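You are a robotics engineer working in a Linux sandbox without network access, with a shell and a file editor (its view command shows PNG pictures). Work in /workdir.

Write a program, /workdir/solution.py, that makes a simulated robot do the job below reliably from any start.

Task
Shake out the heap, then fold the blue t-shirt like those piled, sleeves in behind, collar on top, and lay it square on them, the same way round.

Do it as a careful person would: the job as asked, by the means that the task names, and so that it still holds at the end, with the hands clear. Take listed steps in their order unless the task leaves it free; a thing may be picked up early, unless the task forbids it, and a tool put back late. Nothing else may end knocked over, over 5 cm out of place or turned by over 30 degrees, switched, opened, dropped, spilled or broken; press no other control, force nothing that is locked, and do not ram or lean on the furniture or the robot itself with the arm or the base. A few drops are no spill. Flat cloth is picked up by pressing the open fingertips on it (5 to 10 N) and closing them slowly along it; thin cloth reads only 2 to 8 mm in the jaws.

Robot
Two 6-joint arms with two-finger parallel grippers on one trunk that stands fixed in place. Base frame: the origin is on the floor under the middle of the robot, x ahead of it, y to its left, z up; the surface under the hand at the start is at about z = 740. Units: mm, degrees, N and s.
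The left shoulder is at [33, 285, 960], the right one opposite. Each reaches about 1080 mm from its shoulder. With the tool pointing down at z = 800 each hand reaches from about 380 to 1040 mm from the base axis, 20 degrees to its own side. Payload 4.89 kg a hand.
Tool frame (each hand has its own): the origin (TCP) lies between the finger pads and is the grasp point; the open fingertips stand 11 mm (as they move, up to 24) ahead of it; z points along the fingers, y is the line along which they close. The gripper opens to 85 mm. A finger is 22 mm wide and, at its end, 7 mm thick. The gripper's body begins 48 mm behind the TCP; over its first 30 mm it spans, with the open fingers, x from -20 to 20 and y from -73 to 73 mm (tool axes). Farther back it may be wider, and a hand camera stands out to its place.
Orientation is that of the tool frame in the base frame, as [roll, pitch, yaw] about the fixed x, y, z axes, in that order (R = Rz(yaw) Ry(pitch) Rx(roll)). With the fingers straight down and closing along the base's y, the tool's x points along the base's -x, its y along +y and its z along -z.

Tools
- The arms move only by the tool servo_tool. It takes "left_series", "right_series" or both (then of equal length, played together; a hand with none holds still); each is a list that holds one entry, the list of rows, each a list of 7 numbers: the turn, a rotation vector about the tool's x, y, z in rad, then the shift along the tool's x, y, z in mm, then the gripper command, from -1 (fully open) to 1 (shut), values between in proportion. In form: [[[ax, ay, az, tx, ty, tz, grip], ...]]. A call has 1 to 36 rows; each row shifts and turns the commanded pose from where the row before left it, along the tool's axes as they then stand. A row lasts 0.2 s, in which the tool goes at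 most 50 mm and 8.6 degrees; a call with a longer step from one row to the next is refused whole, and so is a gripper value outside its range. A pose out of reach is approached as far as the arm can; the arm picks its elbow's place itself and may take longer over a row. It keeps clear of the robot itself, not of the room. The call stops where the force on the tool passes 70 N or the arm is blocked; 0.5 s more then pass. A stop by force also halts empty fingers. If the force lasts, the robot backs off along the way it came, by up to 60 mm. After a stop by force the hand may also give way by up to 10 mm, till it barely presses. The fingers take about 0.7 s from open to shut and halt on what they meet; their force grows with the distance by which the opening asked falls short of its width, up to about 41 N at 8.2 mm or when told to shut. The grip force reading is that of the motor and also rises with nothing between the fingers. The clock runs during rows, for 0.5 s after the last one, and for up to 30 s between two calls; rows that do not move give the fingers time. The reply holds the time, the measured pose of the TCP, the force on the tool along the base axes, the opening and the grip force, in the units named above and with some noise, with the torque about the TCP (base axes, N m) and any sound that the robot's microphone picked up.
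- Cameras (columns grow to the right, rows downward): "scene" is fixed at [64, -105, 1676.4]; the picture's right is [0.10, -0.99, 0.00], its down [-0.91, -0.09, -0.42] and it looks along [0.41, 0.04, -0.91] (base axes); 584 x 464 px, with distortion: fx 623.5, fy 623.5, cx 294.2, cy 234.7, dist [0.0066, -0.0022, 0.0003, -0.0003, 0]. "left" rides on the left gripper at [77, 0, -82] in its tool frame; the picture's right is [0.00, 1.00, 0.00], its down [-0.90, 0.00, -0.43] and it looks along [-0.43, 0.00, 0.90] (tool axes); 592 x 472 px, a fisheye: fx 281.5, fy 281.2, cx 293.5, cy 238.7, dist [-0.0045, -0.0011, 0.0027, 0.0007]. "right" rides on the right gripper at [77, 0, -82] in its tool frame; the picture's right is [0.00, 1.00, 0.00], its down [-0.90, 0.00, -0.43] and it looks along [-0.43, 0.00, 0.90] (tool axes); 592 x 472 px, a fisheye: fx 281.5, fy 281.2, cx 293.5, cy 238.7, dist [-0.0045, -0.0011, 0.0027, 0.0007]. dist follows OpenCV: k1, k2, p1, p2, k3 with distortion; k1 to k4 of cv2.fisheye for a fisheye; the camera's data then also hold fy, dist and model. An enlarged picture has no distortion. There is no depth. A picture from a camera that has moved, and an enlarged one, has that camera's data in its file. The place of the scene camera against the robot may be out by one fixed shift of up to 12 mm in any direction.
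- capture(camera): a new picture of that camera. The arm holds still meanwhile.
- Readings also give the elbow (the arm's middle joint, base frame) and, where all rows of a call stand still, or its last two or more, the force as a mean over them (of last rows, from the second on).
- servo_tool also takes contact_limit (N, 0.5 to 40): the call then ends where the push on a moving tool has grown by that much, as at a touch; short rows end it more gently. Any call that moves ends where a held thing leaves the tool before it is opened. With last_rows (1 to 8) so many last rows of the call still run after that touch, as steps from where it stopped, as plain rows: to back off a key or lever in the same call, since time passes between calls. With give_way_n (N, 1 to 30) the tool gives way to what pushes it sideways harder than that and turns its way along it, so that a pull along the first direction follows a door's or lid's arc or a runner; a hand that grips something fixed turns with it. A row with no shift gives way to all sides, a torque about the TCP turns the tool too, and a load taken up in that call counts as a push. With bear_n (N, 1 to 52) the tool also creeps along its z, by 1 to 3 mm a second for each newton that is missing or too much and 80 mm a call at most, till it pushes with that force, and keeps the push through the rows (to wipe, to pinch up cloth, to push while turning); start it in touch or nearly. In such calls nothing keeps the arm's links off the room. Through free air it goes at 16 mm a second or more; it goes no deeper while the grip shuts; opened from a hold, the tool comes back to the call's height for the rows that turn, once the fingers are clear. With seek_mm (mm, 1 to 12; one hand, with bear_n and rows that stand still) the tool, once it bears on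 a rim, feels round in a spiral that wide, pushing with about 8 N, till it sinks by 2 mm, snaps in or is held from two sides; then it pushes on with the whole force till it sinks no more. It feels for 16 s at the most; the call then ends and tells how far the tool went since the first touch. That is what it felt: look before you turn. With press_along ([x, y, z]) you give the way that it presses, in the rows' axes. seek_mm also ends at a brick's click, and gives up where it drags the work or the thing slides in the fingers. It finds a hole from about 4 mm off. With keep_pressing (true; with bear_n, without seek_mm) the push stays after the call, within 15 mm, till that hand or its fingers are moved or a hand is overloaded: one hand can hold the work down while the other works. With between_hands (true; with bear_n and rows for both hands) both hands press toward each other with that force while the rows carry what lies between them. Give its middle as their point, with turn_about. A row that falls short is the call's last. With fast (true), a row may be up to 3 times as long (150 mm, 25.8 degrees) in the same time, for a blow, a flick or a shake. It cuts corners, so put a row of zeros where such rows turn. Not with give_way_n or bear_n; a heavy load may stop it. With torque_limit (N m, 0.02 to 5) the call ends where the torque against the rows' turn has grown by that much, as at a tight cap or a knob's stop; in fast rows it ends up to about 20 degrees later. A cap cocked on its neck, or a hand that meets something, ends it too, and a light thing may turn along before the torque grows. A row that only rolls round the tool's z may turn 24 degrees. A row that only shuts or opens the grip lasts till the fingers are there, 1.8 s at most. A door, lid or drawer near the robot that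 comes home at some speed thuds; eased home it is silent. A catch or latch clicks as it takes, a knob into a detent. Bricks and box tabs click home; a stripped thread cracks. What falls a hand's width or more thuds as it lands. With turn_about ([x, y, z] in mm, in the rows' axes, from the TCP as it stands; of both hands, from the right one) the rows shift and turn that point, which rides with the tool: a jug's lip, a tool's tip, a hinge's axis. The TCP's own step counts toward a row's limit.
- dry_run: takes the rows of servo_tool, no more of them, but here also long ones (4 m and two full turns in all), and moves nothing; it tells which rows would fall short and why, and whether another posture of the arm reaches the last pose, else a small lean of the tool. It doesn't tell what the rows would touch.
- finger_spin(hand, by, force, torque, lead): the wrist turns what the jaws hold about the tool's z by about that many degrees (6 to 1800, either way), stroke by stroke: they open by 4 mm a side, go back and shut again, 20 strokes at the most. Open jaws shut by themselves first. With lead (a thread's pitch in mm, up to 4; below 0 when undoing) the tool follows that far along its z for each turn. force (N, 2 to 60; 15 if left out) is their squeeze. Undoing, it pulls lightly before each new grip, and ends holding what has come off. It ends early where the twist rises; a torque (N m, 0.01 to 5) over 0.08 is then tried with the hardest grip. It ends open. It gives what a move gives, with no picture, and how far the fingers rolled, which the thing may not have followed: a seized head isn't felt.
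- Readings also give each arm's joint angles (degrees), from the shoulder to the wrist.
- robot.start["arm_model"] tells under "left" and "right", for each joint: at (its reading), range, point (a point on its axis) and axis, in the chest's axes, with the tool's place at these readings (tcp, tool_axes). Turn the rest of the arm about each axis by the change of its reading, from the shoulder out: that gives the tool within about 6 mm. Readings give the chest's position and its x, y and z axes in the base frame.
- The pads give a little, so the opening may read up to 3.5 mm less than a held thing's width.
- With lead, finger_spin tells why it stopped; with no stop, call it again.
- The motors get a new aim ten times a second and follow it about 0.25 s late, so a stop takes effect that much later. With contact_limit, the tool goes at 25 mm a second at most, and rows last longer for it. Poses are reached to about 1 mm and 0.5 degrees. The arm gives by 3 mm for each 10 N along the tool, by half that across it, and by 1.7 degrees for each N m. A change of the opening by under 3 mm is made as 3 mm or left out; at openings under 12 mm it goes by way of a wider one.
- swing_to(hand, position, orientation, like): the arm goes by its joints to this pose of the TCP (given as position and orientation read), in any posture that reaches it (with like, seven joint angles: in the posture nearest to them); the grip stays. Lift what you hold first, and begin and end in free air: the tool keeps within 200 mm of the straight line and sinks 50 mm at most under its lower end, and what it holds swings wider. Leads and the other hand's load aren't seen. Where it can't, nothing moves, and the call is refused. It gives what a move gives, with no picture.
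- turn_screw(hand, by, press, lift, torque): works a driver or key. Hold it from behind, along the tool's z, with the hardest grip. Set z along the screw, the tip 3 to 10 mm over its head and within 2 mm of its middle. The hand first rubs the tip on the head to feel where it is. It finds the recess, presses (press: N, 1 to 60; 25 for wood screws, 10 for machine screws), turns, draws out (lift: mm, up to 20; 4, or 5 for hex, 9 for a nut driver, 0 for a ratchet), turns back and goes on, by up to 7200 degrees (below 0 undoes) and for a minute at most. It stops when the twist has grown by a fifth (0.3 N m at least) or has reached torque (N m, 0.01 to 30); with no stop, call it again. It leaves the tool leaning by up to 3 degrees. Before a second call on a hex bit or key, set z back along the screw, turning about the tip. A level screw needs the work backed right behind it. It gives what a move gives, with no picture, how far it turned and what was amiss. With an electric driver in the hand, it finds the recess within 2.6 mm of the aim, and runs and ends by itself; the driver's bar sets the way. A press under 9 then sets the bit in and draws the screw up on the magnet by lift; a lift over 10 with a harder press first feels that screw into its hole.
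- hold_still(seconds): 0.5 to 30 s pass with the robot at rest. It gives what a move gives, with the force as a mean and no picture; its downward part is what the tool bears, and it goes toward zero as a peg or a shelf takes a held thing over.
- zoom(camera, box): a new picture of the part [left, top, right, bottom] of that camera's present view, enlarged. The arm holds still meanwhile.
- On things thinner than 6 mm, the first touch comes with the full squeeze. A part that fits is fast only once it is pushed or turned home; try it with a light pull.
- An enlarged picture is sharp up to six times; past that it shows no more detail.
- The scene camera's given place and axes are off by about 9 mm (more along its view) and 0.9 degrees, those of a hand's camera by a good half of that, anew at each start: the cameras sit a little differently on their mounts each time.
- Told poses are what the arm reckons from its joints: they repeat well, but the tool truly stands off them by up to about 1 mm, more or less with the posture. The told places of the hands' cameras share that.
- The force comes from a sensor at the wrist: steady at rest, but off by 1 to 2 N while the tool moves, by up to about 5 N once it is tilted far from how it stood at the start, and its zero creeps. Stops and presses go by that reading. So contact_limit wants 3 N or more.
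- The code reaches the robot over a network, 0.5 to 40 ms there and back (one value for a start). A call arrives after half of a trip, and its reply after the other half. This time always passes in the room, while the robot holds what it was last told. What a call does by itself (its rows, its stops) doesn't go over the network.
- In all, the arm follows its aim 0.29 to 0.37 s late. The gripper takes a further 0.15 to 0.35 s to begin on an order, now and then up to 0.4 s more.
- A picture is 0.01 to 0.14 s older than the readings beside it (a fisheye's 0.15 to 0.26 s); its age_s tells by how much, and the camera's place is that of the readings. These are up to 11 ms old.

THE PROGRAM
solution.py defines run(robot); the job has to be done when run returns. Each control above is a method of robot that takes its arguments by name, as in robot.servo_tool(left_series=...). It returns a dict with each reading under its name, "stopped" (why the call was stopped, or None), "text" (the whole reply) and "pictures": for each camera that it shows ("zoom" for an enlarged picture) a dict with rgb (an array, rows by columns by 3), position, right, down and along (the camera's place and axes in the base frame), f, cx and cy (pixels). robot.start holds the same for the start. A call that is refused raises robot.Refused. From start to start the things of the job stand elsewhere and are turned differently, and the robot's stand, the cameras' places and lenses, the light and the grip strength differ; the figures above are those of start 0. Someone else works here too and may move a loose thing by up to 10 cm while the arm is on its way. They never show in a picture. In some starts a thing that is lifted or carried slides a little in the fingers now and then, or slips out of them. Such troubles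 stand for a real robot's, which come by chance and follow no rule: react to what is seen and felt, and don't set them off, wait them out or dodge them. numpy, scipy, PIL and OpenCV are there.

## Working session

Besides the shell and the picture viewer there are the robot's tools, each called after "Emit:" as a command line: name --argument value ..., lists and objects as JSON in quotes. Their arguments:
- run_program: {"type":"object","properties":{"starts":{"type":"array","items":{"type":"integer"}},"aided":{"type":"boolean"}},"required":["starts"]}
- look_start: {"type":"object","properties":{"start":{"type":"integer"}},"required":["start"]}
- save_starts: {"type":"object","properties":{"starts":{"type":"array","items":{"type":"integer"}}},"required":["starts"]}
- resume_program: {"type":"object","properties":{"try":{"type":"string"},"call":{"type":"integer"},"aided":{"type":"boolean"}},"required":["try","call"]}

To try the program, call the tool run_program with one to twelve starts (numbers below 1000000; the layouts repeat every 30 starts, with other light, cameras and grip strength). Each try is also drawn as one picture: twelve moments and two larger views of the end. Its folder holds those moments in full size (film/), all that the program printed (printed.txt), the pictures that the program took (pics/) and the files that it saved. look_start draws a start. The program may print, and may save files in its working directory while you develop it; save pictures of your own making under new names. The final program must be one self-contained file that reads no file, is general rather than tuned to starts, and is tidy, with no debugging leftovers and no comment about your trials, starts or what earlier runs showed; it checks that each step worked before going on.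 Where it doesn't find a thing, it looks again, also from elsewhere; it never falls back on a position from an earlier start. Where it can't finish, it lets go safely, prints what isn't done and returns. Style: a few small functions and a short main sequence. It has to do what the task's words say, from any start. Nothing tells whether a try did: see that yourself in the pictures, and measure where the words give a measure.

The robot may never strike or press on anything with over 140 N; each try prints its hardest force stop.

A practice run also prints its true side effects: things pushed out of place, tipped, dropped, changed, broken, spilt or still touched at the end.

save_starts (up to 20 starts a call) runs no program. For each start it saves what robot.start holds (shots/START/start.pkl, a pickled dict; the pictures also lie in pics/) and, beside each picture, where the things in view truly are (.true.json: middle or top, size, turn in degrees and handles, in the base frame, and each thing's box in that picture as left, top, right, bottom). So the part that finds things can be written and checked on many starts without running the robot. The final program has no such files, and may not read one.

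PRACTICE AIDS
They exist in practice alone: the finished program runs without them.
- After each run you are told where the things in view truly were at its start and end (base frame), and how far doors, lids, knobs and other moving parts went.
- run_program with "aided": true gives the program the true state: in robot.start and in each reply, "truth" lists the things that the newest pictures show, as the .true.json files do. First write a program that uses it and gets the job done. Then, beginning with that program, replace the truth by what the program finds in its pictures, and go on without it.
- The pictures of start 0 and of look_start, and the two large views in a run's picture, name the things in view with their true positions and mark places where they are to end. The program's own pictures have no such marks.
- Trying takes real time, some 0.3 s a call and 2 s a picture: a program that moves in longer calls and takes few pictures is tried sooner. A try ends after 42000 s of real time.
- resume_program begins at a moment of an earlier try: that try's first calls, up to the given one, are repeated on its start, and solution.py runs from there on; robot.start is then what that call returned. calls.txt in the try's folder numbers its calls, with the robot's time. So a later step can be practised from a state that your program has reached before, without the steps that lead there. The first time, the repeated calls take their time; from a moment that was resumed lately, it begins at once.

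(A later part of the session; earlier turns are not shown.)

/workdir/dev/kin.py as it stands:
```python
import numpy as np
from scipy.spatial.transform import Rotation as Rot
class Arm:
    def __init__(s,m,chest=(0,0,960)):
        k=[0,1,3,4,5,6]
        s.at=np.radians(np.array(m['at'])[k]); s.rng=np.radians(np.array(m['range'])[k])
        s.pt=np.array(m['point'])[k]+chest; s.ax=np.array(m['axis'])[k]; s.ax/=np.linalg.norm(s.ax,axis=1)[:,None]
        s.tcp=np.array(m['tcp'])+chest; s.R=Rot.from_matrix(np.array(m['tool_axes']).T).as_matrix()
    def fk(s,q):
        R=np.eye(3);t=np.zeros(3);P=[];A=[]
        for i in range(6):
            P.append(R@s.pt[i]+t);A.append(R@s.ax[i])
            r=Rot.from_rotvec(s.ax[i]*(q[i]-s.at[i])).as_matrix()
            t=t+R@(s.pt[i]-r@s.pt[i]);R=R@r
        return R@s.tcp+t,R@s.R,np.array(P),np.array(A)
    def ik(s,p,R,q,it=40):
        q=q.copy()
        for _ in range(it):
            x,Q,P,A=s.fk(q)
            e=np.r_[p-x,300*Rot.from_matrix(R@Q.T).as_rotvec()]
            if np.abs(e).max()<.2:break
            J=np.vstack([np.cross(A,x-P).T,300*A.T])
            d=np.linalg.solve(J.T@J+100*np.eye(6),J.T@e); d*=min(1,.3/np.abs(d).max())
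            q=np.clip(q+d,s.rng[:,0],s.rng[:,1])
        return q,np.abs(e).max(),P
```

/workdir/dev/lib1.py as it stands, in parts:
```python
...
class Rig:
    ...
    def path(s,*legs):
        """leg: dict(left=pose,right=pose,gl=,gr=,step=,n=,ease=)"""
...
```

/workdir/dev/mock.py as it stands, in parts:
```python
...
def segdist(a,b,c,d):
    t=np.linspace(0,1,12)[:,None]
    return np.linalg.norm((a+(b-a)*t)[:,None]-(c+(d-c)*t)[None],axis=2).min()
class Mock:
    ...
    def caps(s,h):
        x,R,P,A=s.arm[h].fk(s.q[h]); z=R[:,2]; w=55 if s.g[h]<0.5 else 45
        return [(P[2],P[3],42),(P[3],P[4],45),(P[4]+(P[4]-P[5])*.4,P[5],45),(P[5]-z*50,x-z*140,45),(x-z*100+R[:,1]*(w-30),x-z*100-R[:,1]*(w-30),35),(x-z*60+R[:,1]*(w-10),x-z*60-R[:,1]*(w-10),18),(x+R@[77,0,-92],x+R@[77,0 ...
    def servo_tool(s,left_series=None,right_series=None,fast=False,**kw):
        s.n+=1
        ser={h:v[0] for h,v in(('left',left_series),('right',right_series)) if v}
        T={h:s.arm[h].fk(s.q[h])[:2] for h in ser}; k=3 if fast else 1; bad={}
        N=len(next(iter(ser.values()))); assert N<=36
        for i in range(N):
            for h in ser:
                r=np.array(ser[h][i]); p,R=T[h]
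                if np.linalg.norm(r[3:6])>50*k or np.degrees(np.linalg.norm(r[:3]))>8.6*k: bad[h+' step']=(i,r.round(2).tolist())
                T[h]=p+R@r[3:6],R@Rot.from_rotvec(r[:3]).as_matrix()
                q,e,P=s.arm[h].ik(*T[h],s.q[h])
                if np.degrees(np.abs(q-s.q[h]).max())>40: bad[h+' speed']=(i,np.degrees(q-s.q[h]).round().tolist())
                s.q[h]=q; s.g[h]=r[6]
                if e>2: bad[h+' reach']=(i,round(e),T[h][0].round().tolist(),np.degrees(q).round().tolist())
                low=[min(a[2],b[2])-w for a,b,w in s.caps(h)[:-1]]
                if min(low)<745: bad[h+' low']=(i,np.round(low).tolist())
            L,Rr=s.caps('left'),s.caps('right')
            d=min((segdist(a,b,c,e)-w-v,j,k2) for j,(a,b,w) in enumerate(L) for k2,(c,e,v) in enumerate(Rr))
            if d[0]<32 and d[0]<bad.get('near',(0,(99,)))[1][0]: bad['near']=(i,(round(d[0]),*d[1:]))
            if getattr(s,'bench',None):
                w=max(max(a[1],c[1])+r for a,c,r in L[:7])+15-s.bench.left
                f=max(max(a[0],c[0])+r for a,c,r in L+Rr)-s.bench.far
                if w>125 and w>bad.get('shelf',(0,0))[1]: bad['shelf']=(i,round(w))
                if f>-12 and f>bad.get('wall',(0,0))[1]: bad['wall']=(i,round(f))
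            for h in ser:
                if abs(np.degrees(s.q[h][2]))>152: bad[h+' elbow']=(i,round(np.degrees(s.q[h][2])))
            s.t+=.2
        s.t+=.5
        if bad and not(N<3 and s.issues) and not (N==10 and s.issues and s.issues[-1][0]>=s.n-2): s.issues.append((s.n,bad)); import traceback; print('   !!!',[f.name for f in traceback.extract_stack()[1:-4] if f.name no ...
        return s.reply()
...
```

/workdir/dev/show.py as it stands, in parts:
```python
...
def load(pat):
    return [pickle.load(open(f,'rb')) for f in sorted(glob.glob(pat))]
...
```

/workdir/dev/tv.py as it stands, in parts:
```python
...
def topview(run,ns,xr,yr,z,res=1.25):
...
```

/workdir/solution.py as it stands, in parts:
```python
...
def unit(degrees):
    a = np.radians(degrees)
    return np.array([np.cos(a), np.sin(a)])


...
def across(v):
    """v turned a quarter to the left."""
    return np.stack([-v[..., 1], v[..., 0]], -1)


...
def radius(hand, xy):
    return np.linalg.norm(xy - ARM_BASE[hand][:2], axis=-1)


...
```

```bash
cd /workdir; cat > dev/gap2.py <<'EOF'
import sys,re,glob; sys.path[:0]=['/workdir','/workdir/dev']
import numpy as np
from mock import Mock,segdist
import ast
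np.set_printoptions(linewidth=200,suppress=True)
for run,ns in (('016_start56',(61,62)),('017_start56',(95,97,101))):
    d='/workdir/runs/'+run; s=int(d.split('start')[1])%30; m=Mock(s)
    for blk in open(d+'/texts.txt').read().split('\n#'):
        if blk.split('\n')[0] not in map(str,ns): continue
        print(run,blk.split('\n')[0])
        Ps={}
        for h in('left','right'):
            q=ast.literal_eval(re.search(h+r'_joint angles: (.*)',blk)[1]); x,R,P,A=m.arm[h].fk(np.radians(np.delete(q,2)))
            print(h,q,re.search(h+r'_elbow: (.*)',blk)[1]); print(np.vstack([P,x]).round().astype(int).tolist()); Ps[h]=np.vstack([P,x])
        print(np.array([[segdist(*Ps['left'][i:i+2],*Ps['right'][j:j+2]) for j in range(6)] for i in range(6)]).round())
m=Mock(26); print(m.start['arm_model']['right'])
EOF
python dev/gap2.py
```

```text
016_start56 61
left [62.8, 54.2, 0.0, 47.5, 106.2, 91.2, 148.9] [210.8, 109.9, 1208.0]
[[60, 420, 960], [-63, 357, 960], [211, 110, 1209], [387, -231, 1129], [274, -289, 1129], [325, -384, 1037], [333, -392, 896]]
right [-65.6, -10.4, 0.0, 137.0, 120.3, 89.5, -152.0] [34.0, -347.1, 1378.0]
[[60, -420, 960], [186, -363, 960], [35, -347, 1378], [165, -634, 1144], [280, -581, 1144], [318, -661, 1034], [312, -647, 893]]
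[[ 762.  754.  825. 1016. 1016. 1074.]
 [ 535.  477.  519.  698.  698.  798.]
 [ 294.  278.  409.  366.  366.  446.]
 [ 204.  157.  297.  293.  293.  387.]
 [ 160.  151.  297.  229.  229.  277.]
 [ 145.  145.  309.  229.  229.  255.]]
016_start56 62
left [62.8, 54.2, 0.0, 47.5, 106.2, 91.2, 148.9] [210.8, 109.9, 1208.0]
[[60, 420, 960], [-63, 357, 960], [211, 110, 1209], [387, -231, 1129], [274, -289, 1129], [325, -384, 1037], [333, -392, 896]]
right [-65.6, -10.4, 0.0, 137.0, 120.4, 89.5, -151.9] [35.0, -347.1, 1378.1]
[[60, -420, 960], [186, -363, 960], [35, -347, 1378], [165, -634, 1144], [280, -581, 1144], [318, -662, 1034], [313, -647, 893]]
[[ 762.  754.  825. 1016. 1016. 1074.]
 [ 535.  477.  519.  698.  698.  798.]
 [ 294.  278.  409.  366.  366.  446.]
 [ 204.  157.  297.  293.  293.  387.]
 [ 160.  151.  297.  229.  229.  277.]
 [ 145.  145.  309.  229.  229.  256.]]
017_start56 95
left [66.7, 45.7, 0.0, 34.5, 85.2, 89.6, -26.9] [174.0, 138.0, 1257.1]
[[60, 420, 960], [-67, 365, 960], [174, 138, 1257], [327, -217, 1323], [210, -267, 1323], [252, -367, 1233], [256, -379, 1091]]
right [-65.4, -38.0, 0.0, 122.7, 84.9, 90.0, 19.2] [-42.8, -179.0, 1295.2]
[[60, -420, 960], [185, -363, 960], [-43, -179, 1295], [120, -534, 1331], [235, -481, 1331], [277, -572, 1231], [277, -573, 1089]]
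[[ 770.  640.  640.  972.  972. 1008.]
 [ 582.  386.  386.  626.  626.  718.]
 [ 416.  304.  320.  280.  280.  370.]
 [ 377.  228.  194.  216.  216.  326.]
 [ 281.  224.  193.  152.  152.  207.]
 [ 150.  140.  210.  152.  152.  195.]]
017_start56 97
left [66.8, 47.0, 0.0, 34.6, 85.0, 89.9, -26.6] [175.9, 132.0, 1249.9]
[[60, 420, 960], [-67, 366, 960], [176, 131, 1250], [329, -225, 1307], [212, -275, 1307], [254, -372, 1213], [257, -380, 1071]]
right [-72.5, -36.5, 0.0, 125.2, 88.6, 90.2, 17.0] [-9.0, -176.8, 1302.0]
[[60, -420, 960], [192, -378, 960], [-9, -177, 1302], [109, -551, 1311], [230, -512, 1311], [259, -608, 1210], [259, -608, 1068]]
[[ 787.  644.  644.  991.  991. 1032.]
 [ 587.  363.  363.  649.  649.  745.]
 [ 404.  276.  293.  304.  304.  401.]
 [ 363.  198.  182.  238.  238.  350.]
 [ 261.  197.  182.  172.  172.  236.]
 [ 129.  117.  214.  172.  172.  228.]]
017_start56 101
left [63.7, 48.2, 0.0, 34.8, 88.7, 90.2, -29.8] [194.1, 132.9, 1244.0]
[[60, 420, 960], [-64, 359, 960], [194, 133, 1243], [366, -216, 1291], [253, -272, 1291], [301, -370, 1201], [308, -383, 1060]]
right [-62.3, -28.9, 0.0, 123.9, 95.1, 89.9, 27.0] [-29.0, -235.1, 1331.9]
[[60, -420, 960], [182, -356, 960], [-29, -235, 1332], [152, -581, 1298], [265, -522, 1298], [311, -610, 1198], [312, -610, 1056]]
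[[ 756.  689.  702.  999.  999. 1044.]
 [ 565.  432.  439.  660.  660.  754.]
 [ 404.  324.  360.  322.  322.  409.]
 [ 349.  226.  234.  250.  250.  355.]
 [ 270.  224.  234.  183.  183.  240.]
 [ 163.  163.  253.  183.  183.  228.]]
{'at': [-28.3, -4.56, 0.0, 101.2, 96.68, 89.94, -28.26], 'range': [[-170.0, 170.0], [-95.0, 112.0], [0.0, 0.0], [2.0, 164.0], [-66.0, 273.0], [-170.0, 170.0], [-175.0, 175.0]], 'point': [[60.0, -420.0, 0.0], [125.4, -298.5, 0.0], [125.4, -298.5, 0.0], [33.6, -397.8, 423.7], [376.4, -582.4, 378.3], [436.6, -470.6, 378.3], [524.8, -517.9, 278.4]], 'axis': [[0.0, 0.0, 1.0], [0.4741, 0.8805, 0.0], [0.0, 0.0, 0.0], [0.4741, 0.8805, 0.0], [-0.4741, -0.8805, 0.0], [-0.8805, 0.4741, -0.0007], [0.0011, 0.0006, -1.0]], 'slides': [False, False, False, False, False, False, False], 'tcp': [524.9, -517.9, 136.3], 'tool_axes': [[-1.0, 0.0007, -0.0011], [0.0007, 1.0, 0.0006], [0.0011, 0.0006, -1.0]]}
```

```bash
cd /workdir; python - <<'EOF'
s=open('dev/mock.py').read()
s=s.replace("""(x+R@[77,0,-92],x+R@[77,0,-100],22),(x,x-z*50,8)]""","""(x+R@[77,0,-92],x+R@[77,0,-100],22),(x,x-z*50,8),
                (P[1],P[2]+131*o,54),(P[0],P[1]+15*o,62),(P[2],P[2]+140*o,56)]""")
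s=s.replace("w=55 if s.g[h]<0.5 else 45","w=55 if s.g[h]<0.5 else 45; o=(P[1]-P[0])/np.linalg.norm(P[1]-P[0])")
s=s.replace("for a,b,w in s.caps(h)[:-1]]","for a,b,w in s.caps(h)[:7]]")
open('dev/mock.py','w').write(s)
EOF
python dev/gap.py; python - <<'EOF'
import sys,pickle; sys.path[:0]=['/workdir','/workdir/dev']
import solution as S, numpy as np
for s in range(30):
    b=pickle.load(open(f'/workdir/dev/cache/bench{s}.pkl','rb')); p=b.pile; up=S.unit(p.angle)
    print(s,b.near,b.far,b.left,'free',round(b.left-p.left),'pile',p.centre.round(),round(p.angle),'fold',(p.centre-176*up).round(),'Lend radius',round(S.radius('left',p.centre+96*up+118*S.across(up))))
EOF
```

```text
016_start42 61 [50.  2.  3.] []
016_start42 62 [49.  2.  3.] []
016_start42 63 [49.  2.  3.] []
016_start56 61 [11.  2.  8.] ['row 11: the arm would meet the other arm; short by 39.0 mm and 4.0 degrees)', 'row 11: the arm would meet the other arm; short by 34.0 mm and 1.0 degrees)']
016_start56 62 [10.  5.  9.] ['row 2: the arm would meet the other arm; short by 18.0 mm and 0.0 degrees)', 'row 2: the arm would meet the other arm; short by 18.0 mm and 0.0 degrees)', 'blocked (arm near the other arm)']
016_start56 64 [17.  5.  9.] []
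017_start56 95 [33.  3.  2.] ['row 14: the arm would meet the other arm; short by 76.0 mm and 9.0 degrees)']
017_start56 97 [30.  2. 10.] ['row 3: the arm would meet the other arm; short by 11.0 mm and 1.0 degrees)', 'row 3: the arm would meet the other arm; short by 20.0 mm and 2.0 degrees)']
017_start56 101 [47.  2.  8.] ['row 9: the arm would meet the other arm; short by 6.0 mm and 0.0 degrees)', 'blocked (arm near the other arm)']
0 248.0 894.0 566.0 free 793 pile [ 492. -414.] 17 fold [ 323. -464.] Lend radius 849
1 442.0 1146.0 618.0 free 797 pile [ 784. -366.] 16 fold [ 615. -416.] Lend radius 1015
2 444.0 1158.0 630.0 free 811 pile [ 784. -359.] 13 fold [ 612. -397.] Lend radius 1020
3 248.0 944.0 558.0 free 708 pile [ 615. -330.] -14 fold [ 444. -286.] Lend radius 945
4 496.0 1188.0 748.0 free 785 pile [ 746. -200.] 10 fold [ 572. -230.] Lend radius 903
5 390.0 1102.0 674.0 free 820 pile [ 677. -317.] 11 fold [ 504. -350.] Lend radius 915
6 444.0 1150.0 606.0 free 805 pile [ 708. -367.] 9 fold [ 534. -394.] Lend radius 977
7 238.0 898.0 574.0 free 800 pile [ 492. -404.] -12 fold [ 320. -368.] Lend radius 913
8 294.0 1004.0 560.0 free 746 pile [ 630. -362.] 13 fold [ 459. -402.] Lend radius 906
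9 344.0 1048.0 696.0 free 764 pile [ 652. -212.] 2 fold [ 476. -219.] Lend radius 853
10 388.0 1102.0 652.0 free 746 pile [ 725. -281.] 19 fold [ 558. -338.] Lend radius 910
11 236.0 898.0 566.0 free 785 pile [ 542. -409.] 18 fold [ 375. -463.] Lend radius 873
12 386.0 1096.0 664.0 free 825 pile [ 710. -318.] -5 fold [ 535. -303.] Lend radius 984
13 280.0 998.0 676.0 free 811 pile [ 630. -278.] -2 fold [ 454. -273.] Lend radius 887
14 444.0 1150.0 804.0 free 777 pile [ 804. -113.] -1 fold [ 628. -110.] Lend radius 940
15 238.0 890.0 470.0 free 845 pile [ 522. -529.] 3 fold [ 346. -538.] Lend radius 993
16 440.0 1144.0 614.0 free 799 pile [ 735. -359.] 11 fold [ 562. -393.] Lend radius 985
17 238.0 902.0 532.0 free 778 pile [ 562. -391.] 1 fold [ 386. -396.] Lend radius 912
18 238.0 904.0 558.0 free 847 pile [ 526. -436.] -3 fold [ 350. -429.] Lend radius 934
19 300.0 998.0 558.0 free 740 pile [ 653. -347.] -10 fold [ 480. -318.] Lend radius 972
20 300.0 998.0 568.0 free 823 pile [ 630. -415.] 6 fold [ 455. -435.] Lend radius 962
21 244.0 952.0 612.0 free 804 pile [ 493. -353.] -7 fold [ 319. -333.] Lend radius 860
22 248.0 942.0 522.0 free 738 pile [ 598. -404.] 18 fold [ 431. -460.] Lend radius 903
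23 292.0 1000.0 568.0 free 747 pile [ 651. -347.] -10 fold [ 478. -317.] Lend radius 971
24 240.0 902.0 474.0 free 729 pile [ 454. -426.] 11 fold [ 281. -458.] Lend radius 852
25 328.0 1042.0 616.0 free 780 pile [ 674. -337.] 13 fold [ 503. -376.] Lend radius 923
26 270.0 888.0 468.0 free 826 pile [ 430. -515.] -5 fold [ 255. -501.] Lend radius 952
27 248.0 944.0 572.0 free 831 pile [ 536. -415.] -6 fold [ 361. -398.] Lend radius 932
28 236.0 898.0 564.0 free 787 pile [ 554. -405.] -16 fold [ 386. -355.] Lend radius 964
29 296.0 998.0 650.0 free 806 pile [ 559. -311.] 5 fold [ 384. -326.] Lend radius 842
```

```bash
cd /workdir; python - <<'EOF'
import sys; sys.path.insert(0,'/workdir/dev')
from show import *
from tv import topview
ims=[topview('017_start49',[70],(290,650),(130,340),748,0.5),topview('017_start56',[88],(290,650),(150,360),748,0.5),topview('017_start49',[58],(290,650),(-150,200),748,0.5)]
ims=[np.pad(i,((0,0),(0,700-i.shape[1]),(0,0))) if 0 else i for i in ims]
cv2.imwrite('out/m.png',np.hstack(ims))
EOF
```

```text
(no output)
```

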